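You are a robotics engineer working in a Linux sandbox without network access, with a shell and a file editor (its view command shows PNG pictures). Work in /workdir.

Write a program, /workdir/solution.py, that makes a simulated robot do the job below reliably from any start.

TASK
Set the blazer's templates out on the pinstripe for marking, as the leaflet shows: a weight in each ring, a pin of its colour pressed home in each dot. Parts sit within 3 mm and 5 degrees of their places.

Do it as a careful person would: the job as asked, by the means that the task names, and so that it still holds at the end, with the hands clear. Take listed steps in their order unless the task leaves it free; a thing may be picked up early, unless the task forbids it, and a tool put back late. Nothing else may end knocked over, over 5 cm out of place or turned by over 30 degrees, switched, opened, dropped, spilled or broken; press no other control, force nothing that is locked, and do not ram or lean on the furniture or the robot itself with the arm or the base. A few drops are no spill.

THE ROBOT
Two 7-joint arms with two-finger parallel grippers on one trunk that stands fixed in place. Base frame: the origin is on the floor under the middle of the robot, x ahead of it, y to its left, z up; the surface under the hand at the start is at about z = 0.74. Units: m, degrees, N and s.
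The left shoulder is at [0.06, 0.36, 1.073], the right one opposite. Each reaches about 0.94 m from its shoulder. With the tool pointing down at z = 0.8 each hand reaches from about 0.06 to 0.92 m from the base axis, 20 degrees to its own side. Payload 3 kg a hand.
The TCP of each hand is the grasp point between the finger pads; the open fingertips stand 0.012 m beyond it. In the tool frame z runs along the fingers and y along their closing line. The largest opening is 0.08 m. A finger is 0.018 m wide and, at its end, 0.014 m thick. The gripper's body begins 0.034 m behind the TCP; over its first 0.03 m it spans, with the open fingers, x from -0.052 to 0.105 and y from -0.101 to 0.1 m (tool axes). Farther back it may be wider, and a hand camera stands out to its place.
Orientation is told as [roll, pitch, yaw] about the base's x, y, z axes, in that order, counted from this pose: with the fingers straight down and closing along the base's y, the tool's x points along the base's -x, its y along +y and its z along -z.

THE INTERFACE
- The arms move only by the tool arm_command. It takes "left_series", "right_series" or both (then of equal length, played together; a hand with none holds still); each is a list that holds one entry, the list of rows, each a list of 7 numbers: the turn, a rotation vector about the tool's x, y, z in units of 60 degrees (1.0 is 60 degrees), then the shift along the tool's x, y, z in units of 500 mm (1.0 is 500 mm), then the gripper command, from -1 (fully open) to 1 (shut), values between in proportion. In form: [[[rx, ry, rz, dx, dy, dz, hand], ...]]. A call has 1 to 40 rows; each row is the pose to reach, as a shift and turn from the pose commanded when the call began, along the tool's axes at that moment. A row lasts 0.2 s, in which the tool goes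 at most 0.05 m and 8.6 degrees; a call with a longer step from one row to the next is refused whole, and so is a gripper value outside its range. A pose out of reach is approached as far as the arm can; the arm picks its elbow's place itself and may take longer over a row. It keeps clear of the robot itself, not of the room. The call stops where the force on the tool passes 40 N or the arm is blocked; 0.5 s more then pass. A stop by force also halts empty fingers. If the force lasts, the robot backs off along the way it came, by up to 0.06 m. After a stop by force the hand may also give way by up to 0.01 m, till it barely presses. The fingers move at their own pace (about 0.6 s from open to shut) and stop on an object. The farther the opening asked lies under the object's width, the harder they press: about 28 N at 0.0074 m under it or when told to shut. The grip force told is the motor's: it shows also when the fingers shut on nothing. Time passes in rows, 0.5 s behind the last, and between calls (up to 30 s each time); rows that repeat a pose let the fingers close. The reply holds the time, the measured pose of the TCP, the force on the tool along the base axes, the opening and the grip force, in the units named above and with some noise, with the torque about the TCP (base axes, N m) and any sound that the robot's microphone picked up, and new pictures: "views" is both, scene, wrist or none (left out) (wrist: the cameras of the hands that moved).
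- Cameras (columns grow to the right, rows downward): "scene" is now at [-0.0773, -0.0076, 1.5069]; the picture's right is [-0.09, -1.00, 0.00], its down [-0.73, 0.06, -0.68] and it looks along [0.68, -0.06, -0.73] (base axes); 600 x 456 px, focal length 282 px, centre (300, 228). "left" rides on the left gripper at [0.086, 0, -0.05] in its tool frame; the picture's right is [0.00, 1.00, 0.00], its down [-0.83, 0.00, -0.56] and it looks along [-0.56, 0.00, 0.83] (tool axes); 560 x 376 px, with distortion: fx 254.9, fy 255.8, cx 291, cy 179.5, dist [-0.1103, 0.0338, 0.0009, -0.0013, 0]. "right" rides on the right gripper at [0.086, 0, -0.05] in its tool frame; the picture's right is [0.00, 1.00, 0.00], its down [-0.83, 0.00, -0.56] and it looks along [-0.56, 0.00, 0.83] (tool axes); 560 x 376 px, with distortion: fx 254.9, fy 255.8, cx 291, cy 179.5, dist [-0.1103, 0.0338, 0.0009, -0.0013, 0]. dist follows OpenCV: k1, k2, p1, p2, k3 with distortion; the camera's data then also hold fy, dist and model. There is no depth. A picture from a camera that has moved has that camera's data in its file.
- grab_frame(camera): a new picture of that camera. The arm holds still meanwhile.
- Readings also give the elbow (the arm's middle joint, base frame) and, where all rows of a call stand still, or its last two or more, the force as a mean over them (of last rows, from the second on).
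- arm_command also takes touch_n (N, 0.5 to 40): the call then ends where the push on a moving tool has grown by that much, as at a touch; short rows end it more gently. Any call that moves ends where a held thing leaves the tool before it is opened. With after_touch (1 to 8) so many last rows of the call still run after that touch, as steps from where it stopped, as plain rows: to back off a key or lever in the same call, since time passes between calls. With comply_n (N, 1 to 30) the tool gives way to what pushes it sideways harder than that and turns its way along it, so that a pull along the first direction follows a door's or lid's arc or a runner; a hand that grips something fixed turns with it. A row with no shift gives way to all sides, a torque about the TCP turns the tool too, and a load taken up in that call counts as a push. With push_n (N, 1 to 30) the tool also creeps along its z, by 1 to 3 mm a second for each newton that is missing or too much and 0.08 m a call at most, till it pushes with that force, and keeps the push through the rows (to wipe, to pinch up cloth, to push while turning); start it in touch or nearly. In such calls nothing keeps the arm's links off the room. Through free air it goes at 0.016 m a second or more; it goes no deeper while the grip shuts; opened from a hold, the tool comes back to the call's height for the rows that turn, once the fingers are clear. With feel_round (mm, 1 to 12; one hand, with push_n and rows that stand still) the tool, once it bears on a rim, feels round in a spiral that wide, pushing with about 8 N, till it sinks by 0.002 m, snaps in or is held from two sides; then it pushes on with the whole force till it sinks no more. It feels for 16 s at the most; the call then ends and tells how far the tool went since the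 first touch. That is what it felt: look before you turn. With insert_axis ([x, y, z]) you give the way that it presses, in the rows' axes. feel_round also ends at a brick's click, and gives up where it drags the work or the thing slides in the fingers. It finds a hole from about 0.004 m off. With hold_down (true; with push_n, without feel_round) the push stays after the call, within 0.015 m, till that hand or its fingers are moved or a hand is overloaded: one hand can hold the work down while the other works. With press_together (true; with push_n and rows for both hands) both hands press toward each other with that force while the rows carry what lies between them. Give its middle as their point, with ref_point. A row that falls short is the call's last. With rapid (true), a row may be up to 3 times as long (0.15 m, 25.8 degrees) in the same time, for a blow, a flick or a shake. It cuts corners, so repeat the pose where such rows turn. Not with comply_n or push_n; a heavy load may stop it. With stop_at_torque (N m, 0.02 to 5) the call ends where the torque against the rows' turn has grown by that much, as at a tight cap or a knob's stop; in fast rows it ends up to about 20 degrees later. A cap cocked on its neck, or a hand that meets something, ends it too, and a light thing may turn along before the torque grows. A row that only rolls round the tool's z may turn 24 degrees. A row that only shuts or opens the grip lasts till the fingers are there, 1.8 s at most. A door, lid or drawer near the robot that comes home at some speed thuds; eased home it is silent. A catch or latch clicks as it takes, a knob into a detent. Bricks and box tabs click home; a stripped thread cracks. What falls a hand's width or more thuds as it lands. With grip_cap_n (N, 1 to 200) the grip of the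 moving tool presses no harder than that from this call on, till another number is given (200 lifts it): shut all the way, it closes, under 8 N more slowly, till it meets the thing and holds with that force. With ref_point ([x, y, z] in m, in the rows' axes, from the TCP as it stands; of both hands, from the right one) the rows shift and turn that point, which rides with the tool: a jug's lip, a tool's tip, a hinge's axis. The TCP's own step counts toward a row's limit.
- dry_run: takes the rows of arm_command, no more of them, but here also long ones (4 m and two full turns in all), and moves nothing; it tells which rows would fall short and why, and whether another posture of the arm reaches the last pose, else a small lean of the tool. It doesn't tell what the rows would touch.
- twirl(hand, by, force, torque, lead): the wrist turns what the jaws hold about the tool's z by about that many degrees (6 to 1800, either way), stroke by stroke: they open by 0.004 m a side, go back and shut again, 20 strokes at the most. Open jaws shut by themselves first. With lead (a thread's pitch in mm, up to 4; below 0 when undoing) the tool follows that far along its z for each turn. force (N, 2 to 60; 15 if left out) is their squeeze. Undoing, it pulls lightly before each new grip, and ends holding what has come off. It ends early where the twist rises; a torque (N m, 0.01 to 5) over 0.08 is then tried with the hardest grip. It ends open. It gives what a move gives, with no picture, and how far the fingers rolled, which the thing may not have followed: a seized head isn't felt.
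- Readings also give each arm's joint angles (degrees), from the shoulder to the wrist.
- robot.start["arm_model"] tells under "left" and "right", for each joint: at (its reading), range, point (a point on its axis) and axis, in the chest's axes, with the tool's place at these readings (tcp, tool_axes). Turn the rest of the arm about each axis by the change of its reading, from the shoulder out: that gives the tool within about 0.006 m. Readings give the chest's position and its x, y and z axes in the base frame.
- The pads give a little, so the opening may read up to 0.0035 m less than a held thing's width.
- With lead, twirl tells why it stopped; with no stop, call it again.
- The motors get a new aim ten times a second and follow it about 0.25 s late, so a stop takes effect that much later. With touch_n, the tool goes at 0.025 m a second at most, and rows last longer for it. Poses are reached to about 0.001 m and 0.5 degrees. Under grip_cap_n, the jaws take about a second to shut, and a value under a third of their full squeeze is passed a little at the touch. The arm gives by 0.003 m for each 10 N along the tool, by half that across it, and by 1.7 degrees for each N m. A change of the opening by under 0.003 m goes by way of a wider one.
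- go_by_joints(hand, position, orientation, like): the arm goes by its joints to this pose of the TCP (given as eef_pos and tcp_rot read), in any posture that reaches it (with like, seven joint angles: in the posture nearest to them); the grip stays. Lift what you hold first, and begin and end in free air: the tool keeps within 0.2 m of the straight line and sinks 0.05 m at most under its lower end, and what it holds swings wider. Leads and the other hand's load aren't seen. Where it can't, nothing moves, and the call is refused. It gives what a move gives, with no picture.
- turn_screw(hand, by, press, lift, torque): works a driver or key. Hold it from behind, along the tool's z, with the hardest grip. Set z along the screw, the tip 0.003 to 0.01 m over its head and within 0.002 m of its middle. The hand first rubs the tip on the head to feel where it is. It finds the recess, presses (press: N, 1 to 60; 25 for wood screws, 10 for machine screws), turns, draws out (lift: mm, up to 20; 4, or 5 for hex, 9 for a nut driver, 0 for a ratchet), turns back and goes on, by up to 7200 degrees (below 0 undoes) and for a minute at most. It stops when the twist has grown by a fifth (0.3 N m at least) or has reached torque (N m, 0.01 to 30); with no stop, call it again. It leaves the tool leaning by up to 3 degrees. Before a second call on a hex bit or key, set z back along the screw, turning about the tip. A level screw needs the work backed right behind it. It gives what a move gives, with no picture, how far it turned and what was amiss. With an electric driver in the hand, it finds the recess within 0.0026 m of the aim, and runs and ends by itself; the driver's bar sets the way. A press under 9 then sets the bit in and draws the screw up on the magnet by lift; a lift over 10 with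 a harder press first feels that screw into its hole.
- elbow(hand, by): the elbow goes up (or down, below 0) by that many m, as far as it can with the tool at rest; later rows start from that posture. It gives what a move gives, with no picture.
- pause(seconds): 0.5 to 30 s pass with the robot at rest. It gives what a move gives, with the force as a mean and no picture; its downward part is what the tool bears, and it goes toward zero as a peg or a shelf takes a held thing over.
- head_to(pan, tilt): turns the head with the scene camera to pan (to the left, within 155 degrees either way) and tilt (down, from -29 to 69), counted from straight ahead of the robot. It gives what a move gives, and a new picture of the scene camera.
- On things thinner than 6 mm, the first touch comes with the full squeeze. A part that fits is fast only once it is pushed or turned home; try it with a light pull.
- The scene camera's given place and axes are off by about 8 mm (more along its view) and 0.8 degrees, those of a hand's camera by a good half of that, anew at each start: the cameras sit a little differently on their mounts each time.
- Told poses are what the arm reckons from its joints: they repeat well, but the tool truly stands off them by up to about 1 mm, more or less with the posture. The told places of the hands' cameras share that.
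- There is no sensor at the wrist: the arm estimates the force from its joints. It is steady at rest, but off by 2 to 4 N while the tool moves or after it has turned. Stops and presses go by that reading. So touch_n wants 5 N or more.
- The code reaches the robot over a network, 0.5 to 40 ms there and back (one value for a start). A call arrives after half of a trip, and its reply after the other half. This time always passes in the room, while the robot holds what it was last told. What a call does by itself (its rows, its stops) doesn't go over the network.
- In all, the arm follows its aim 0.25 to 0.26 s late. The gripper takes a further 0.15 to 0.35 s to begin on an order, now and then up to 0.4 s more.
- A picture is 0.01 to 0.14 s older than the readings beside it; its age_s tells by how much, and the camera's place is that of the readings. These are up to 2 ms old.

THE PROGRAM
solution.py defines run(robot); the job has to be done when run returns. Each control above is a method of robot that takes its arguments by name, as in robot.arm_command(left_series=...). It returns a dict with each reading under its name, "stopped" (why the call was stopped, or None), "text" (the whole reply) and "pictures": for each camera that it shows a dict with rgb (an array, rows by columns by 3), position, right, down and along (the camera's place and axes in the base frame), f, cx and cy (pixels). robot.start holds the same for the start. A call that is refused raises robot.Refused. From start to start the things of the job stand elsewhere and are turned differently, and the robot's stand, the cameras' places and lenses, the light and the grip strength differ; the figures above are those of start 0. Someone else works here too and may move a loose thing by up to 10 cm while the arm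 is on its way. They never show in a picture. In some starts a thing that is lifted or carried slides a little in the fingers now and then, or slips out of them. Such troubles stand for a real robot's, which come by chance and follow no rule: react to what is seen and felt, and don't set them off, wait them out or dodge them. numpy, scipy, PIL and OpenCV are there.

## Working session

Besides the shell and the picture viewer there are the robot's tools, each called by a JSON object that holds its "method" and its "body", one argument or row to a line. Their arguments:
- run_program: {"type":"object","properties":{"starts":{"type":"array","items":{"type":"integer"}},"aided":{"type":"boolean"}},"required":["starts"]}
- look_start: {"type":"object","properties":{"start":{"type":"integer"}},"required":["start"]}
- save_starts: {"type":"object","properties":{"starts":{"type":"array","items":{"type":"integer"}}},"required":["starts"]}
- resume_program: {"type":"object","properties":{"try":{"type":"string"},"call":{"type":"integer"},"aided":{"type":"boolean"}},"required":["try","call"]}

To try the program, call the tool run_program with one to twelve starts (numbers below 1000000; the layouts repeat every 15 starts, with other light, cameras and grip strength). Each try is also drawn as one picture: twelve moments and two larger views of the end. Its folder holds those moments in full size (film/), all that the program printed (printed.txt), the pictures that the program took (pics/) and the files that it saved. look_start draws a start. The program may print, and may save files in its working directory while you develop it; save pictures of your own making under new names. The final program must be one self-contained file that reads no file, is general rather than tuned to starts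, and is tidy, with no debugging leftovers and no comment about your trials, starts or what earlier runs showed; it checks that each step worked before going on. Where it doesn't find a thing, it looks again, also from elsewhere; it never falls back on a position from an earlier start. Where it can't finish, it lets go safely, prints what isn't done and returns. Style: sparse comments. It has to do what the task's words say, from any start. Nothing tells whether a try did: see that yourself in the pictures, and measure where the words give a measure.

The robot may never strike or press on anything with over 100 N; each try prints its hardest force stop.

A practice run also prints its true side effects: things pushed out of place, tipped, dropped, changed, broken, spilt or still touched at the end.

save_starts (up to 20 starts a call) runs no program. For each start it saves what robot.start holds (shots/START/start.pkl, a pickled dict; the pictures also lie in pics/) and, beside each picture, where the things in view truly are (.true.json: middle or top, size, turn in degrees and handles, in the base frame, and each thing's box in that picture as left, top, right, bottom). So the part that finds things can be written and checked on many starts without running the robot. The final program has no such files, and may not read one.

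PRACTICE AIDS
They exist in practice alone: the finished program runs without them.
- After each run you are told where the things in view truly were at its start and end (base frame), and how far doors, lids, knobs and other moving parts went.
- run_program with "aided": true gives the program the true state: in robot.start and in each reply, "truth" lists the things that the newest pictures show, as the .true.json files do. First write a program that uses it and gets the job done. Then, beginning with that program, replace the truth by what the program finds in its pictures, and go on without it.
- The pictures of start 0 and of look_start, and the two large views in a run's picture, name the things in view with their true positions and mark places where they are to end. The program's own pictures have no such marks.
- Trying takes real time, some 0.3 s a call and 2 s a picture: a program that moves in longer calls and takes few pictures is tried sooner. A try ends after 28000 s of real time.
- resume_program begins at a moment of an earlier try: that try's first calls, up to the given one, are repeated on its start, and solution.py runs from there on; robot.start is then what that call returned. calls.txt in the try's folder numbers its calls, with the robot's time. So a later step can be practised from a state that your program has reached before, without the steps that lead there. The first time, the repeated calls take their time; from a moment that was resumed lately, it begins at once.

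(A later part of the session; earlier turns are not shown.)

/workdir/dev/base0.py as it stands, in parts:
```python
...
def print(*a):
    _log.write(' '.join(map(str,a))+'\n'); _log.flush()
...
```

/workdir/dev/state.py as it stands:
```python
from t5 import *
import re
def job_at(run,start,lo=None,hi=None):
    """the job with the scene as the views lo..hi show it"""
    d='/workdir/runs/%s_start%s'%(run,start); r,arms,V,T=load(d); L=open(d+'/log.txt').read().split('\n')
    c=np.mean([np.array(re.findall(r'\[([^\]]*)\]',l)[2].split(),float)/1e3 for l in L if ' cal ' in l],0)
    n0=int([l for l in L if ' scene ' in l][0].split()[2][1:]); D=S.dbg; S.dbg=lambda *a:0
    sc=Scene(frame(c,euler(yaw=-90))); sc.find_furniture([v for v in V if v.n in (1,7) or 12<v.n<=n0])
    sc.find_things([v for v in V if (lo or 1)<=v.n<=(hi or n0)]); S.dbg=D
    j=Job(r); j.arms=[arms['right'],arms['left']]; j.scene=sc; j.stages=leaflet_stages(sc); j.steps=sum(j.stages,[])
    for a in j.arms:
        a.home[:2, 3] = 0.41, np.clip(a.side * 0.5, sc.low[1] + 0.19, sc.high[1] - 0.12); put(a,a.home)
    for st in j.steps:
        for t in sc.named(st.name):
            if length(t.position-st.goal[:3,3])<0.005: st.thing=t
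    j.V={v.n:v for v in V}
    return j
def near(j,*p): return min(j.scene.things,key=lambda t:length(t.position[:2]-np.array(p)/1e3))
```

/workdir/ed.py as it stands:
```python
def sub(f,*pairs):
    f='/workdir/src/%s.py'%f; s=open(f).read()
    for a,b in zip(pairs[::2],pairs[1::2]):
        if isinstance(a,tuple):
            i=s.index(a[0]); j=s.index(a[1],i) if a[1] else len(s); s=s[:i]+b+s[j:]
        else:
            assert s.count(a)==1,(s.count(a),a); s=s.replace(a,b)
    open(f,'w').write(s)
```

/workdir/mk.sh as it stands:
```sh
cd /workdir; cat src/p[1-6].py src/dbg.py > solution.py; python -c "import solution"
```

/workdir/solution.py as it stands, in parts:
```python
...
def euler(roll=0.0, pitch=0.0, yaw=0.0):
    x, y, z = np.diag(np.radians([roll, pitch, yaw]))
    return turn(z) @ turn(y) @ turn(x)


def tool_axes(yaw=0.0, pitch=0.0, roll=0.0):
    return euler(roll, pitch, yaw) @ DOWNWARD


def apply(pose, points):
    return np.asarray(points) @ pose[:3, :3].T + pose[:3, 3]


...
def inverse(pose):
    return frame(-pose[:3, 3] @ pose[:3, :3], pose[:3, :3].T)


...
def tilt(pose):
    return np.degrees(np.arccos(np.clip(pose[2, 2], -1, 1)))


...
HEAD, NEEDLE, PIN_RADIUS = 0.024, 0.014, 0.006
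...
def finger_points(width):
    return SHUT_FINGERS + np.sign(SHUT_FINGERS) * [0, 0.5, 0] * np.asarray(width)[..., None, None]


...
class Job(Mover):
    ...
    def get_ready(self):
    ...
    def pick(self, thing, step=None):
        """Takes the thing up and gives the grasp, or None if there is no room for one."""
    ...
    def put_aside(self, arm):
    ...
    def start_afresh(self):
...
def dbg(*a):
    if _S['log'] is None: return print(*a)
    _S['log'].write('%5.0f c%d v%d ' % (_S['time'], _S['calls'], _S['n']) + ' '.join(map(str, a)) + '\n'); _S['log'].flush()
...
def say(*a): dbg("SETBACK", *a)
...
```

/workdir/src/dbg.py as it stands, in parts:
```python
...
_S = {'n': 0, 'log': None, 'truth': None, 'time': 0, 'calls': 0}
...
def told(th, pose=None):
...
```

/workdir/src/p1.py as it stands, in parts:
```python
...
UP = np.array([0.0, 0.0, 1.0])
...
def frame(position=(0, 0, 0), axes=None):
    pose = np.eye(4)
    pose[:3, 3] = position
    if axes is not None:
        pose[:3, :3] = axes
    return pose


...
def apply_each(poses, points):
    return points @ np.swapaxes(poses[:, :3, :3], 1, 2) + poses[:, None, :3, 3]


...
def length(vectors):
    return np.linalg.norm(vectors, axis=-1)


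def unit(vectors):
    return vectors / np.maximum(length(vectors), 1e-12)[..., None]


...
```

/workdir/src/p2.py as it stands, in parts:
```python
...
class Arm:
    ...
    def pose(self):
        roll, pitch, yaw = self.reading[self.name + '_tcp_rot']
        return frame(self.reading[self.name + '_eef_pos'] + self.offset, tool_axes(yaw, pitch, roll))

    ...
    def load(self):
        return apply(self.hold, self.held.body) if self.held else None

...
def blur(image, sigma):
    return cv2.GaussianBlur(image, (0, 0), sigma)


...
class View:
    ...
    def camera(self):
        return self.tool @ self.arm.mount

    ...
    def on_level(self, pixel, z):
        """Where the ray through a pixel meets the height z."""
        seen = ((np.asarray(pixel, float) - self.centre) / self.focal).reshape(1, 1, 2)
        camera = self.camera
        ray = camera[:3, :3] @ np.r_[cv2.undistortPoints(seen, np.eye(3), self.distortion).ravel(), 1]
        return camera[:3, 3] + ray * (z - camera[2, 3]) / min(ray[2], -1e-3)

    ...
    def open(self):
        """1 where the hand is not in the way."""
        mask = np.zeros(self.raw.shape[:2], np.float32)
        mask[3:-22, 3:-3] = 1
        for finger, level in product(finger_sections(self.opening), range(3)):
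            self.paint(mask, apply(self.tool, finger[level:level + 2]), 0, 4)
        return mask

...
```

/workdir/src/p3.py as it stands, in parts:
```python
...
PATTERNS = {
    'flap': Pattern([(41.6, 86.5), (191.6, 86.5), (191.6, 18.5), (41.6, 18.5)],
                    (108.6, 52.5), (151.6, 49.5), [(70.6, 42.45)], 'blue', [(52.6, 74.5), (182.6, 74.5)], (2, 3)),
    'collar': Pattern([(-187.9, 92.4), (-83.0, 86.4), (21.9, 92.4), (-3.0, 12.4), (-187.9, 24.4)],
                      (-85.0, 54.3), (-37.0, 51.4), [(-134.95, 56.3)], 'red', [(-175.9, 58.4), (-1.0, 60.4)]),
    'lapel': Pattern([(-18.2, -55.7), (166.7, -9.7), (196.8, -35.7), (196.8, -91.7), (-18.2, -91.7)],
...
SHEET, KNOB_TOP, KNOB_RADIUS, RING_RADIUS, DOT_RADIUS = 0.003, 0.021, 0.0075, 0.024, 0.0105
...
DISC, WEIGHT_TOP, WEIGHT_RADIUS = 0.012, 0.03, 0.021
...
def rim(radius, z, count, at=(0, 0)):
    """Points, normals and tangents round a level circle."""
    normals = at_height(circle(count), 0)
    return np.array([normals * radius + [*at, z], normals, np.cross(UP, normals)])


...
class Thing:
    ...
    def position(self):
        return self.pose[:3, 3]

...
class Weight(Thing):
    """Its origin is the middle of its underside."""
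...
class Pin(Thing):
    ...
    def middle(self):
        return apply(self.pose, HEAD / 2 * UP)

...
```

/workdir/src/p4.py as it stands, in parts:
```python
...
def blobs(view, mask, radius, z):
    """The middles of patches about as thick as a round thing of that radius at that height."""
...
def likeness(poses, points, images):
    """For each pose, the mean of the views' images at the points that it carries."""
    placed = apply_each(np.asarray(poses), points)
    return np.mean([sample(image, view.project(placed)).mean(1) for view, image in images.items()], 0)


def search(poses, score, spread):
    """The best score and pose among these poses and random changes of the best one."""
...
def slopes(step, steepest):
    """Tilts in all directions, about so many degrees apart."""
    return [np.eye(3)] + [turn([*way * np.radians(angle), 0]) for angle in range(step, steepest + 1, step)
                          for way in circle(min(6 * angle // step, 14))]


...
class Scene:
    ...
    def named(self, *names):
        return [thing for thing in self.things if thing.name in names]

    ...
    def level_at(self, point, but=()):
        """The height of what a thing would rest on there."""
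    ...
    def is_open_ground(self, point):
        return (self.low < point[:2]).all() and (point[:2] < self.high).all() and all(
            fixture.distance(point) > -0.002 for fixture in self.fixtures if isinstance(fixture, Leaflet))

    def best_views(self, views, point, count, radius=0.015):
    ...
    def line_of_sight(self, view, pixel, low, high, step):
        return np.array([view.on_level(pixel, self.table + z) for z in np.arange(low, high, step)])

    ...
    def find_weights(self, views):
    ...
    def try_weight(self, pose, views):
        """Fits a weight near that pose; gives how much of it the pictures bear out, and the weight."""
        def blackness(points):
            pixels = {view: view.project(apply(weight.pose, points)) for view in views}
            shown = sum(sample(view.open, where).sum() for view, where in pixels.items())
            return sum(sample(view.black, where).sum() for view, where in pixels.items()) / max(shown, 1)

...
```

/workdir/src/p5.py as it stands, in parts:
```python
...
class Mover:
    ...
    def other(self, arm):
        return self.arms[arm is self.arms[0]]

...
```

View /workdir/m.png

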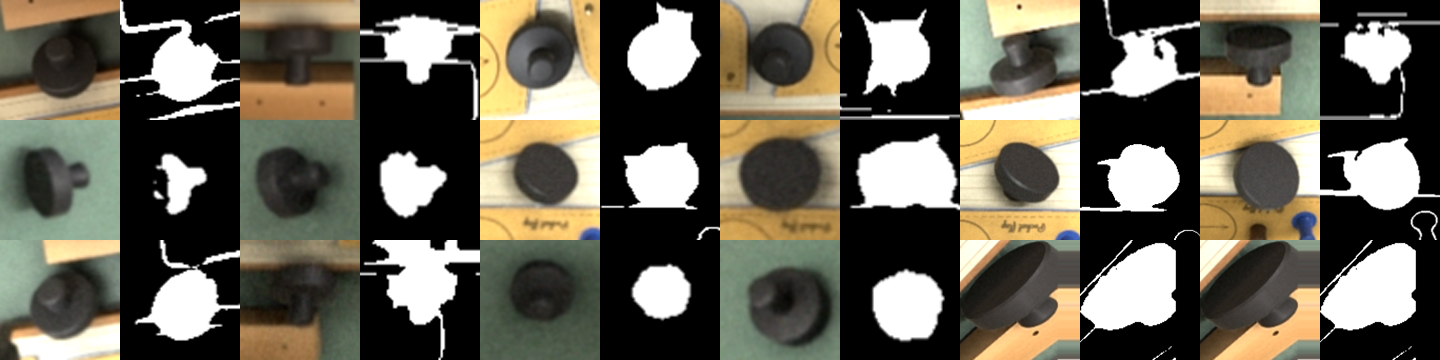

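```bash
cd /workdir && python - <<'E'
from ed import sub
sub('p4', ('    def try_tipped_weight', '    def find_pins'), '''    def unrest(self, poses):
        """How far a weight in each pose is from bearing on something on both sides of its middle."""
        points = apply_each(poses, Weight.body)
        room = np.minimum(self.room(points), points[..., 2] - self.table)
        along = ((points - apply_each(poses, Weight.centre[None]))[..., :2] * unit(poses[:, None, :2, 2])).sum(-1)
        gaps = [abs(np.where(side * along >= 0, room, 1).min(1)) for side in (-1, 1)]
        return np.maximum(np.max(gaps, 0) - 0.002, 0)

    def try_tipped_weight(self, ray, views):
        def score(poses):
            return likeness(poses, Weight.body, black) - 15 * self.unrest(poses)

        black = {view: blur((view.black - 0.5) * view.open, 1) for view in views}
        guesses = np.array([[frame(point, slope) @ frame(-Weight.centre) for point in ray] for slope in slopes(18, 126)])
        guesses = np.array([along[score(along).argmax()] for along in guesses])
        return max((self.try_weight(search([guess], score, [0.002] * 3 + [0.1] * 3)[1], views)
                    for guess in guesses[np.argsort(-score(guesses))[:12]]), key=lambda tried: tried[0])

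''', '''        return (share - 0.4 * (1 - blackness(Weight.knob))) * (new and blackness(face) > 0.75), weight''',
'''        if weight.tilted:
            share -= 0.2 * (1 - blackness(Weight.knob)) + 30 * self.unrest(weight.pose[None])[0]
        return share * (new and blackness(face) > 0.75), weight''')
sub('p3', "    knob = rim(KNOB_RADIUS - 0.001, WEIGHT_TOP - 0.001, 12)[0]\n", "    centre, knob = 0.008 * UP, rim(KNOB_RADIUS - 0.001, WEIGHT_TOP - 0.001, 12)[0]\n")
sub('p5', "oblique = isinstance(thing, Pin) and thing.upright", "oblique = thing.tilted and not isinstance(thing, Template)")
E
sh mk.sh; cd dev; cat > t15.py <<'E'
from state import *
import time
for i,(sc,V,p) in enumerate(pickle.load(open('W.pkl','rb'))):
    if sys.argv[1:] and str(i) not in sys.argv[1:]: continue
    S._S['truth']=sum([v.truth for v in V],[]); S._S['v']=len(sys.argv)>1; t=time.time(); n=len(sc.things); sc.find_weights(V)
    print(i,round(time.time()-t,1),*[str(np.array(w.share))+told(w) for w in sc.things[n:]])
E
python t15.py
```

```text
0 2.0 [0.81 0.99 0.77]@[ 784 -209  762] t37 ERR [-0.8 -1.1 -2.9] t41
1 1.1 [0.83 0.98 1.  ]@[663  -4 778] t8 ERR [ 1.3  0.9 -0.4] t16
2 2.5
3 0.7 [0.9  0.83 0.28]@[384   6 760] t91 ERR [-0.4  0.7 -0.9] t90
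4 1.0 [0.93 1.   0.87]@[592 -84 783] t57 ERR [-11.7   8.1   8.5] t127
5 0.9 [0.82 1.   1.  ]@[605 -91 773] t127 ERR [ 0.6  0.6 -1.4] t127
6 1.0 [0.73 1.   0.91]@[736 -29 762] t36 ERR [-0.5  1.4 -3.4] t36
7 0.2 [0.91 0.96 0.64]@[846 340 755] t0 ERR [-1.1  0.4 -0. ] t0
8 4.6
9 0.7 [0.67 1.   0.99]@[737 -29 763] t39 ERR [ 0.8  0.5 -1.5] t36
```

```bash
cd /workdir/dev && python t15.py 2 | sort -k3 -r | head -8 | cut -c1-100; cat > t22.py <<'E'
from state import *
D=pickle.load(open('W.pkl','rb'))
for i in (2,8):
  sc,V,p=D[i]; print([(w.position*1e3).round() for w in sc.named('weight')])
  for view in V:
    mask = cv2.morphologyEx(view.black, cv2.MORPH_OPEN, np.ones((7, 7))) > 0
    for pixel in blobs(view, mask, WEIGHT_RADIUS, sc.table + DISC):
        spot = view.on_level(pixel, sc.board.position[2] + DISC)
        if length(spot-p)<0.04: print(view.n,(spot*1e3).round(),unit(view.camera[:3, 3] - spot)[2].round(2),[v.n for v in sc.best_views(V,spot,3)])
E
python t22.py
```

```text
      ->  [0.41 1.   0.95] @[739 -40 759] t61 ERR [-3.5  0.1 -5.4] t75
      ->  [0.52 0.99 0.99] @[738 -40 756] t69 ERR [-5.1 -0.2 -8.1] t75
      ->  [0.47 0.99 0.84] @[739 -41 761] t62 ERR [-4.2 -0.8 -3.1] t75
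      ->  [0.52 0.99 0.7 ] @[740 -42 762] t75 ERR [-3.2 -1.9 -2.2] t75
      ->  [0.44 0.98 0.73] @[739 -39 757] t65 ERR [-3.5  1.5 -7.3] t75
      ->  [0.41 0.98 0.61] @[740 -41 766] t81 ERR [-2.5 -1.2  2.3] t75
      ->  [0.51 0.97 0.97] @[736 -39 756] t71 ERR [-6.5  0.7 -7.6] t75
      ->  [0.36 0.97 0.84] @[737 -39 759] t108 ERR [-6.   1.1 -5.3] t75
[array([562., 164., 760.]), array([ 659., -136.,  760.]), array([661.,  52., 760.])]
207 [733. -41. 770.] 0.79 [208, 207, 212]
208 [736. -41. 770.] 0.94 [208, 207, 212]
212 [731. -39. 770.] 0.79 [208, 207, 212]
215 [734. -34. 770.] 0.51 [208, 207, 212]
[array([562., 164., 758.]), array([811., 362., 740.])]
199 [730. -30. 770.] 0.33 [206]
204 [724. -48. 770.] 0.63 [206, 204]
206 [731. -40. 770.] 0.71 [206]
```

```bash
cd /workdir && python - <<'E'
from ed import sub
sub('p4', ('    def find_weights(self', '    def try_weight'), '''    def black_spots(self, views):
        """Where a weight may stand, each place with the line of sight and the pictures that show it best."""
        spots = []
        for view in views:
            mask = cv2.morphologyEx(view.black, cv2.MORPH_OPEN, np.ones((7, 7))) > 0
            for pixel in blobs(view, mask, WEIGHT_RADIUS, self.table + DISC):
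                spot = view.on_level(pixel, self.board.position[2] + DISC)
                spot = view.on_level(pixel, self.level_at(spot) + Weight.centre[2]) - Weight.centre
                steep = unit(view.camera[:3, 3] - spot)[2] > 0.6
                if steep and self.is_open_ground(spot) and all(length(spot - other) > 0.004 for other in spots):
                    spots.append(spot)
                    near = list(dict.fromkeys(self.best_views(views, spot, 3) + [view]))[:3]
                    yield spot, self.line_of_sight(view, pixel, 0.008, 0.055, 0.003), near

    def find_weights(self, views):
        def wanted(spot):
            known = self.named('weight')
            return len(known) < len(PATTERNS) and all(length((other.position - spot)[:2]) > 0.03 for other in known)

        spots, doubtful = list(self.black_spots(views)), []
        for spot, _, near in spots:
            share, weight = self.try_weight(frame(spot), near) if wanted(spot) else (0, None)
            if share > 0.8:
                self.things.append(weight)
            elif share > 0.6:
                doubtful.append((share + 0.1, weight))
        doubtful += [self.try_tipped_weight(ray, near) for spot, ray, near in spots if wanted(spot) and len(near) > 1]
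        for share, weight in sorted(doubtful, key=lambda tried: -tried[0]):
            if share > 0.35 and wanted(weight.position):
                self.things.append(weight)

''', '''        new = all(length(other.position - weight.position) > 0.025 for other in self.named('weight'))
''', '', "(new and blackness(face) > 0.75)", "(blackness(face) > 0.75)")
sub('p6', "        if share < 0.7:\n            self.scene.things.remove", "        if share < 0.7 or isinstance(thing, Weight):\n            self.scene.things.remove")
E
sh mk.sh; cd dev; python t15.py;  (python t4.py 1 2 3 4 5 6 7 > a.txt) & python t4.py 8 9 10 11 12 13 14 > b.txt; wait; cat a.txt b.txt | awk '/^==/{printf "%s:%s(%ss) ", $2,$NF,$5} /t1[0-9][0-9]|weight/{print}' | cut -c1-400
```

```text
0 5.0 [0.81 0.99 0.77]@[ 784 -209  762] t37 ERR [-0.8 -1.1 -2.9] t41
1 2.4 [0.83 0.98 1.  ]@[663  -4 778] t8 ERR [ 1.3  0.9 -0.4] t16
2 3.1 [0.52 0.99 0.7 ]@[740 -42 762] t75 ERR [-3.2 -1.9 -2.2] t75
3 0.8 [0.9  0.83 0.28]@[384   6 760] t91 ERR [-0.4  0.7 -0.9] t90
4 2.7 [0.95 0.99 1.  ]@[605 -92 773] t124 ERR [ 1.1  0.4 -1.5] t127
5 0.8 [0.82 1.   1.  ]@[605 -91 773] t127 ERR [ 0.6  0.6 -1.4] t127
6 4.9 [0.76 1.   0.84]@[735 -28 763] t33 ERR [-0.6  1.7 -2.1] t36
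7 0.5 [0.91 0.96 0.64]@[846 340 755] t0 ERR [-1.1  0.4 -0. ] t0
8 6.1 [0.57 0.95 0.83]@[ 659 -136  777] t6 ERR [-0.1 -0.   0.9] t0 [0.51 1.   0.44]@[740 -42 766] t30 ERR [-2.7 -1.5  1.5] t75
9 1.2 [0.71 1.   0.99]@[737 -29 764] t38 ERR [ 0.8  0.5 -1.5] t36
1:13(8s)    weight[0.85 0.33] e[0. 0. 0.] y0 t0/0 [0.93 0.97 0.67] []; blue[0.75 0.14] e[-0.  0.  2.] y-178 t93/90 [0.91 0.41] [0.03 1.77]
2:13(10s) 3:13(10s) 4:13(9s)    weight[0.77 0.03] e[-0. -1.  0.] y0 t0/0 [0.94 0.96 0.74] []; weight[0.88 0.15] e[-1. -1.  0.] y0 t0/0 [0.96 0.98 0.7 ] []; red[0.72 0.02] e[-1. -1.  1.] y0 t7/7 [0.41 0.97] []
5:13(10s)    weight[0.85 0.27] e[-0.  0. -0.] y0 t0/0 [0.96 0.98 0.64] []; weight[0.74 0.33] e[-1. -0. -0.] y0 t0/0 [0.96 0.97 0.68] []
6:13(21s)    weight[0.89 0.25] e[-1. -0. -0.] y0 t0/0 [0.98 0.92 0.53] []; weight[0.73 0.35] e[-0.  0. -0.] y0 t0/0 [0.96 0.95 0.66] []; red[ 0.7  -0.06] e[0. 0. 0.] y0 t0/0 [0.36 0.98] []; red[0.75 0.  ] e[-0.  0.  1.] y-179 t91/90 [0.94 0.72] [0.08 1.57]
7:13(11s)    weight[0.87 0.22] e[-0.  0. -0.] y0 t0/0 [0.9  1.   0.65] []; red[ 0.72 -0.17] e[1. 1. 0.] y0 t6/6 [0.24 0.97] []; blue[ 0.5  -0.26] e[-1.  1.  0.] y0 t9/9 [0.47 0.98] []
8:13(8s) 9:13(8s)    weight[0.78 0.36] e[ 0. -1.  0.] y0 t0/0 [0.95 0.99 0.69] []
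10:13(8s) 11:13(9s)    weight[0.88 0.31] e[ 0. -1. -0.] y0 t0/0 [0.94 0.99 0.66] []; red[ 0.52 -0.23] e[ 1. -1. -0.] y-177 t89/90 [0.96 0.39] [0.8  0.13]; blue[ 0.67 -0.06] e[-0. -1. -0.] y0 t1/0 [0.2  0.95] []
12:13(10s)    weight[0.81 0.36] e[-0.  0.  0.] y0 t0/0 [0.99 0.98 0.73] []
13:13(8s)    weight[0.76 0.25] e[-1.  1. -0.] y0 t0/0 [0.95 0.98 0.7 ] []
14:13(14s)    weight[0.85 0.34] e[ 0. -1. -0.] y0 t0/0 [0.89 0.96 0.65] []; red[0.73 0.04] e[-0. -1.  1.] y-2 t93/90 [0.85 0.39] [0.35 0.42]; red[ 0.74 -0.12] e[ 0. -0. -0.] y-180 t91/90 [0.92 0.  ] [0.   1.64]
```

```bash
cd /workdir && cat > src/exp1.py <<'E'

# ---- practice only: grasp trials
import inspect, textwrap, json
_rng = np.random.default_rng()
def _truth(thing):
    return min([t for t in _S['truth'] if thing.name in t['name']], key=lambda t: length(t['centre'] - thing.position), default=None)
def _tipping(self, thing, hold):
    goals = []
    for pitch in (-26, -18, 40, 48):
        axes = tool_axes(0, pitch) @ hold[:3, :3]; hand = frame(axes=axes) @ inverse(hold)
        depth = min((thing.body @ axes[2]).min(), apply(hand, finger_points(0.06))[:, 2].min() - 0.001)
        for yaw in range(0, 360, 30):
            goals.append((-tilt(axes) / 3 + 3 * _rng.random(), frame([self.scene.board.position[0] - 0.2, 0, self.scene.table - depth], euler(yaw=yaw) @ axes)))
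    return goals
def _work(self):
    global lying_grasps, knob_grasps, rim_grasps
    self.get_ready()
    lg, kg, rg, ga = lying_grasps, knob_grasps, rim_grasps, Job.goals_aside
    front = self.scene.board.position - [0.2, 0, 0]
    def nearest(*names): return min(self.scene.named(*names), key=lambda t: length(t.position - front))
    try:
        for times in (1, 2):
            Job.goals_aside = _tipping
            knob_grasps = lambda t: [(p, w, -(180 - tilt(p))) for p, w, c in kg(t)]
            rim_grasps = lambda t: [(p, w, -max(tilt(tool_axes(0, o) @ p[:3, :3].T @ t.pose[:3, :3]) for o in (-18, 40)) / 5, False) for p, w, c, _ in rg(t) if tilt(p) > 165]
            for _ in range(times):
                self.park(*self.arms); self.put_aside(self.pick(nearest('weight')).arm); dbg('TIPPED', told(nearest('weight')))
            knob_grasps, rim_grasps, Job.goals_aside = kg, rg, ga
            for _ in range(3):
                if nearest('weight').tilted:
                    self.put_aside(self.pick(nearest('weight')).arm); dbg('RIGHTED', told(nearest('weight')))
    except (Setback, AttributeError) as e:
        say(repr(e)); knob_grasps, rim_grasps, Job.goals_aside = kg, rg, ga; self.start_afresh()
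    study = Job.study
    def some(pin):
        want = _rng.choice([0, 10, 19, 30, 44], p=[.3, .25, .3, .1, .05]); force = _rng.choice([4, 10]); skew = _rng.uniform(10, 90)
        G = [g for g in lg(pin) if g[2] < 14 and g[5] and abs(180 - tilt(g[0]) - want) < 5]
        return [(p, w, 12 * _rng.random() + 0.5 * c + abs(np.degrees(np.arcsin(abs(p[:3, 1] @ pin.pose[:3, 2]))) - skew), False, float(force), True) for p, w, c, *_ in G if not _S.setdefault('cost', {}).update({p[:3, :3].tobytes() + p[:3, 3].round(3).tobytes(): c})]
    choose = Job.choose_grasp
    def chosen(self, thing, step):
        g = choose(self, thing, step)
        if g: _S['trial'] = dict(pts=(apply(inverse(g.pose) @ thing.pose, np.outer([-NEEDLE, 0, HEAD], UP)) * 1e3).round(1).tolist(), w=round(g.width * 1e3, 1), f=g.force, up=g.pose[2, :3].round(3).tolist(), cost=_S['cost'].get(g.pose[:3, :3].tobytes() + g.pose[:3, 3].round(3).tobytes()), at=thing.middle.tolist(), v=_S['n'])
        _S['cost'] = {}
        return g
    lying_grasps, Job.choose_grasp = some, chosen
    Job.study = lambda self, t: None
    park = Job.park
    for k in range(55):
        pin = nearest('red', 'blue'); _S['trial'] = None; g = None
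        try:
            Job.park = lambda self, *arms: park(self, *arms) if len(arms) < 2 else None
            g = self.pick(pin)
            if g is None:
                self.scene.things.remove(pin); park(self, *self.arms); continue
            _S['trial']['open'] = g.arm.opening
            self.put_aside(g.arm); _S['trial']['res'] = 'ok'
        except Setback as e:
            say(e)
            if _S['trial']: _S['trial']['res'] = str(e)[:70]
            self.start_afresh()
            if _S['trial']: _S['trial']['moved'] = min(length(t.middle - _S['trial']['at']) for t in self.scene.named('red', 'blue'))
        dbg('TRIAL', json.dumps(_S['trial']))
Job.work = _work
E
sh mk.sh; cat src/exp1.py >> solution.py; python -c "import solution"
```

```text
(no output)
```

{"method": "run_program", "body": {
  "starts": [9,24,39,54,69,84],
  "aided": true
}}

```text
start 9: the program ran to its end; ended at 2339 s after 1253 calls; force stops 0; side effects: mk pin3 is still touched; picture: runs/020_start9/film.png
truly, at the start (base frame, m): collar template middle [0.609, 0.249, 0.75], turned -2.0 degrees; cloth weight middle [0.782, 0.358, 0.755], turned -114.0 degrees; flap template middle [0.5, 0.387, 0.75], turned -169.0 degrees; cloth weight middle [0.776, 0.176, 0.755], turned 158.0 degrees; cuff template middle [0.488, -0.487, 0.75], turned -109.0 degrees; cloth weight middle [0.781, 0.096, 0.755], turned -162.0 degrees; lapel template middle [0.621, -0.336, 0.75], turned 177.0 degrees; cloth weight middle [0.902, -0.246, 0.755], turned -162.0 degrees; red marking pin middle [0.807, -0.328, 0.746], turned 98.0 degrees; blue marking pin middle [0.727, -0.463, 0.746], turned 14.0 degrees; blue marking pin middle [0.738, -0.231, 0.746], turned -145.0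 degrees; red marking pin middle [0.78, 0.026, 0.746], turned -176.0 degrees; red marking pin middle [0.598, -0.409, 0.746], turned -102.0 degrees; leaflet middle [0.929, 0.013, 0.873], turned -89.0 degrees
truly, at the end (base frame, m): collar template middle [0.609, 0.249, 0.75], turned -2.0 degrees; cloth weight middle [0.782, 0.358, 0.755], turned -114.0 degrees; flap template middle [0.5, 0.387, 0.75], turned -169.0 degrees; cloth weight middle [0.776, 0.176, 0.755], turned 158.0 degrees; cuff template middle [0.488, -0.487, 0.75], turned -109.0 degrees; cloth weight middle [0.375, 0.011, 0.755], turned 29.0 degrees; lapel template middle [0.621, -0.336, 0.75], turned 177.0 degrees; blue marking pin middle [0.395, -0.12, 0.746], turned -87.0 degrees; red marking pin middle [0.409, 0.478, 0.992], turned 19.0 degrees; small button back middle [0.55, 0.49, 0.747], turned 164.0 degrees; large satin button shell middle [0.53, 0.575, 0.745], turned 90.0 degrees; small button back middle [0.525, 0.645, 0.747], turned -159.0 degrees; large button back middle [0.625, 0.485, 0.747], turned 90.0 degrees; small satin button shell middle [0.527, 0.715, 0.745], turned 90.0 degrees

start 24: the program ran to its end; ended at 2430 s after 1345 calls; force stops 0; side effects: none; picture: runs/020_start24/film.png
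truly, at the start (base frame, m): collar template middle [0.609, 0.249, 0.75], turned -2.0 degrees; cloth weight middle [0.782, 0.358, 0.755], turned -114.0 degrees; flap template middle [0.5, 0.387, 0.75], turned -169.0 degrees; cloth weight middle [0.776, 0.176, 0.755], turned 158.0 degrees; cuff template middle [0.488, -0.487, 0.75], turned -109.0 degrees; cloth weight middle [0.781, 0.096, 0.755], turned -162.0 degrees; lapel template middle [0.621, -0.336, 0.75], turned 177.0 degrees; cloth weight middle [0.902, -0.246, 0.755], turned -162.0 degrees; red marking pin middle [0.807, -0.328, 0.746], turned 98.0 degrees; blue marking pin middle [0.727, -0.463, 0.746], turned 14.0 degrees; blue marking pin middle [0.738, -0.231, 0.746], turned -145.0 degrees; red marking pin middle [0.78, 0.026, 0.746], turned -176.0 degrees; red marking pin middle [0.598, -0.409, 0.746], turned -102.0 degrees
truly, at the end (base frame, m): collar template middle [0.609, 0.249, 0.75], turned -2.0 degrees; flap template middle [0.5, 0.387, 0.75], turned -169.0 degrees; cloth weight middle [0.776, 0.176, 0.755], turned 158.0 degrees; cuff template middle [0.488, -0.487, 0.75], turned -109.0 degrees; cloth weight middle [0.393, -0.001, 0.755], turned -100.0 degrees; lapel template middle [0.621, -0.336, 0.75], turned 177.0 degrees; cloth weight middle [0.902, -0.246, 0.755], turned -162.0 degrees; red marking pin middle [0.807, -0.328, 0.746], turned 98.0 degrees; blue marking pin middle [0.727, -0.463, 0.746], turned 14.0 degrees; blue marking pin middle [0.395, 0.12, 0.746], turned 90.0 degrees; red marking pin middle [0.816, 0.018, 0.746], turned 156.0 degrees; red marking pin middle [0.583, -0.4, 0.746], turned -138.0 degrees; small button back middle [0.55, 0.49, 0.747], turned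 164.0 degrees; large button back middle [0.625, 0.485, 0.747], turned 90.0 degrees; large satin button shell middle [0.53, 0.575, 0.745], turned 90.0 degrees

start 39: the program ran to its end; ended at 2562 s after 1345 calls; force stops 1, the hardest at 40 N; side effects: none; picture: runs/020_start39/film.png
truly, at the start (base frame, m): collar template middle [0.609, 0.249, 0.75], turned -2.0 degrees; cloth weight middle [0.783, 0.358, 0.755], turned -114.0 degrees; flap template middle [0.501, 0.387, 0.75], turned -169.0 degrees; cloth weight middle [0.776, 0.176, 0.755], turned 158.0 degrees; cuff template middle [0.488, -0.487, 0.75], turned -109.0 degrees; cloth weight middle [0.781, 0.096, 0.755], turned -162.0 degrees; lapel template middle [0.621, -0.337, 0.75], turned 177.0 degrees; cloth weight middle [0.902, -0.246, 0.755], turned -162.0 degrees; red marking pin middle [0.807, -0.328, 0.746], turned 98.0 degrees; blue marking pin middle [0.727, -0.463, 0.746], turned 14.0 degrees; blue marking pin middle [0.738, -0.231, 0.746], turned -145.0 degrees; red marking pin middle [0.78, 0.026, 0.746], turned -176.0 degrees; red marking pin middle [0.598, -0.409, 0.746], turned -102.0 degrees
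truly, at the end (base frame, m): collar template middle [0.609, 0.249, 0.75], turned -2.0 degrees; cloth weight middle [0.783, 0.358, 0.755], turned -114.0 degrees; cloth weight middle [0.776, 0.176, 0.755], turned 158.0 degrees; cuff template middle [0.488, -0.487, 0.75], turned -109.0 degrees; cloth weight middle [0.374, -0.01, 0.755], turned 0.0 degrees; lapel template middle [0.621, -0.337, 0.75], turned 177.0 degrees; cloth weight middle [0.902, -0.246, 0.755], turned -162.0 degrees; red marking pin middle [0.807, -0.328, 0.746], turned 98.0 degrees; blue marking pin middle [0.727, -0.463, 0.746], turned 14.0 degrees; blue marking pin middle [0.385, 0.116, 0.746], turned -78.0 degrees; red marking pin middle [0.819, 0.034, 0.746], turned -153.0 degrees; red marking pin middle [0.598, -0.409, 0.746], turned -102.0 degrees

start 54: the program ran to its end; ended at 2320 s after 1205 calls; force stops 0; side effects: none; picture: runs/020_start54/film.png
truly, at the start (base frame, m): collar template middle [0.609, 0.249, 0.75], turned -2.0 degrees; cloth weight middle [0.782, 0.358, 0.755], turned -114.0 degrees; flap template middle [0.5, 0.387, 0.75], turned -169.0 degrees; cloth weight middle [0.776, 0.176, 0.755], turned 158.0 degrees; cuff template middle [0.488, -0.487, 0.75], turned -109.0 degrees; cloth weight middle [0.781, 0.096, 0.755], turned -162.0 degrees; lapel template middle [0.621, -0.336, 0.75], turned 177.0 degrees; cloth weight middle [0.902, -0.246, 0.755], turned -162.0 degrees; red marking pin middle [0.807, -0.328, 0.746], turned 98.0 degrees; blue marking pin middle [0.727, -0.463, 0.746], turned 14.0 degrees; blue marking pin middle [0.738, -0.231, 0.746], turned -145.0 degrees; red marking pin middle [0.78, 0.026, 0.746],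 turned -176.0 degrees; red marking pin middle [0.598, -0.409, 0.746], turned -102.0 degrees
truly, at the end (base frame, m): collar template middle [0.609, 0.249, 0.75], turned -2.0 degrees; flap template middle [0.5, 0.387, 0.75], turned -169.0 degrees; cloth weight middle [0.776, 0.176, 0.755], turned 158.0 degrees; cuff template middle [0.488, -0.487, 0.75], turned -109.0 degrees; cloth weight middle [0.36, 0.008, 0.755], turned -44.0 degrees; lapel template middle [0.621, -0.336, 0.75], turned 177.0 degrees; cloth weight middle [0.902, -0.246, 0.755], turned -162.0 degrees; red marking pin middle [0.807, -0.328, 0.746], turned 98.0 degrees; blue marking pin middle [0.727, -0.463, 0.746], turned 14.0 degrees; blue marking pin middle [0.392, -0.12, 0.746], turned 91.0 degrees; red marking pin middle [0.804, 0.009, 0.746], turned -105.0 degrees; red marking pin middle [0.598, -0.409, 0.746], turned -102.0 degrees

start 69: the program ran to its end; ended at 2167 s after 1251 calls; force stops 2, the hardest at 44 N; side effects: none; picture: runs/020_start69/film.png
truly, at the start (base frame, m): collar template middle [0.609, 0.249, 0.75], turned -2.0 degrees; cloth weight middle [0.782, 0.358, 0.755], turned -114.0 degrees; flap template middle [0.5, 0.387, 0.75], turned -169.0 degrees; cloth weight middle [0.776, 0.176, 0.755], turned 158.0 degrees; cuff template middle [0.488, -0.487, 0.75], turned -109.0 degrees; cloth weight middle [0.781, 0.096, 0.755], turned -162.0 degrees; lapel template middle [0.621, -0.336, 0.75], turned 177.0 degrees; cloth weight middle [0.902, -0.246, 0.755], turned -162.0 degrees; red marking pin middle [0.807, -0.328, 0.746], turned 98.0 degrees; blue marking pin middle [0.727, -0.463, 0.746], turned 14.0 degrees; blue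 marking pin middle [0.738, -0.231, 0.746], turned -145.0 degrees; red marking pin middle [0.78, 0.026, 0.746], turned -176.0 degrees; red marking pin middle [0.598, -0.409, 0.746], turned -102.0 degrees; leaflet middle [0.929, 0.013, 0.873], turned -89.0 degrees; large button back middle [0.625, 0.485, 0.747], turned 90.0 degrees; small button back middle [0.55, 0.49, 0.747], turned 164.0 degrees
truly, at the end (base frame, m): collar template middle [0.609, 0.249, 0.75], turned -2.0 degrees; flap template middle [0.5, 0.387, 0.75], turned -169.0 degrees; cloth weight middle [0.776, 0.176, 0.755], turned 158.0 degrees; cuff template middle [0.488, -0.487, 0.75], turned -109.0 degrees; cloth weight middle [0.442, -0.026, 0.761], turned -10.0 degrees; lapel template middle [0.621, -0.336, 0.75], turned 177.0 degrees; cloth weight middle [0.902, -0.246, 0.755], turned -162.0 degrees; red marking pin middle [0.807, -0.328, 0.746], turned 98.0 degrees; blue marking pin middle [0.727, -0.463, 0.746], turned 14.0 degrees; blue marking pin middle [0.738, -0.231, 0.746], turned -145.0 degrees; red marking pin middle [0.385, 0.06, 0.746], turned 91.0 degrees; red marking pin middle [0.598, -0.409, 0.746], turned -102.0 degrees

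start 84: the program ran to its end; ended at 2375 s after 1351 calls; force stops 0; side effects: none; picture: runs/020_start84/film.png
truly, at the start (base frame, m): collar template middle [0.609, 0.249, 0.75], turned -2.0 degrees; cloth weight middle [0.782, 0.358, 0.755], turned -114.0 degrees; flap template middle [0.5, 0.387, 0.75], turned -169.0 degrees; cloth weight middle [0.776, 0.176, 0.755], turned 158.0 degrees; cuff template middle [0.488, -0.487, 0.75], turned -109.0 degrees; cloth weight middle [0.781, 0.096, 0.755], turned -162.0 degrees; lapel template middle [0.621, -0.336, 0.75], turned 177.0 degrees; cloth weight middle [0.902, -0.246, 0.755], turned -162.0 degrees; red marking pin middle [0.807, -0.328, 0.746], turned 98.0 degrees; blue marking pin middle [0.727, -0.463, 0.746], turned 14.0 degrees; blue marking pin middle [0.738, -0.231, 0.746], turned -145.0 degrees; red marking pin middle [0.78, 0.026, 0.746], turned -176.0 degrees; red marking pin middle [0.598, -0.409, 0.746], turned -102.0 degrees; leaflet middle [0.929, 0.013, 0.873], turned -89.0 degrees
truly, at the end (base frame, m): collar template middle [0.609, 0.249, 0.75], turned -2.0 degrees; cloth weight middle [0.782, 0.358, 0.755], turned -114.0 degrees; flap template middle [0.5, 0.387, 0.75], turned -169.0 degrees; cloth weight middle [0.387, 0.117, 0.755], turned -28.0 degrees; cuff template middle [0.488, -0.487, 0.75], turned -109.0 degrees; cloth weight middle [0.376, -0.011, 0.755], turned 144.0 degrees; lapel template middle [0.621, -0.336, 0.75], turned 177.0 degrees; cloth weight middle [0.902, -0.246, 0.755], turned -162.0 degrees; red marking pin middle [0.382, -0.12, 0.746], turned 91.0 degrees; small button back middle [0.55, 0.49, 0.747], turned 164.0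 degrees; large satin button shell middle [0.53, 0.575, 0.745], turned 90.0 degrees; large button back middle [0.625, 0.485, 0.747], turned 90.0 degrees; small satin button shell middle [0.527, 0.715, 0.745], turned 90.0 degrees
```

```bash
cd /workdir && ls && cat mk.sh && wc -l src/*.py && ls runs | tail -20
```

```text
dev
e.py
ed.py
lst.py
m.png
m1.png
m2.png
mk.sh
mon.py
pics
runs
shots
solution.py
src
src_bak018
start0
cd /workdir; cat src/p[1-6].py src/dbg.py > solution.py; python -c "import solution"
    15 src/chaos.py
    29 src/collect.py
    53 src/dbg.py
    63 src/exp1.py
   122 src/p1.py
   371 src/p2.py
   418 src/p3.py
   361 src/p4.py
   280 src/p5.py
   612 src/p6.py
  2324 total
018_start52
018_start55
019_start57
019_start58
019_start59
019_start60
019_start61
019_start62
019_start63
019_start65
019_start66
019_start67
019_start68
019_start70
020_start24
020_start39
020_start54
020_start69
020_start84
020_start9
```

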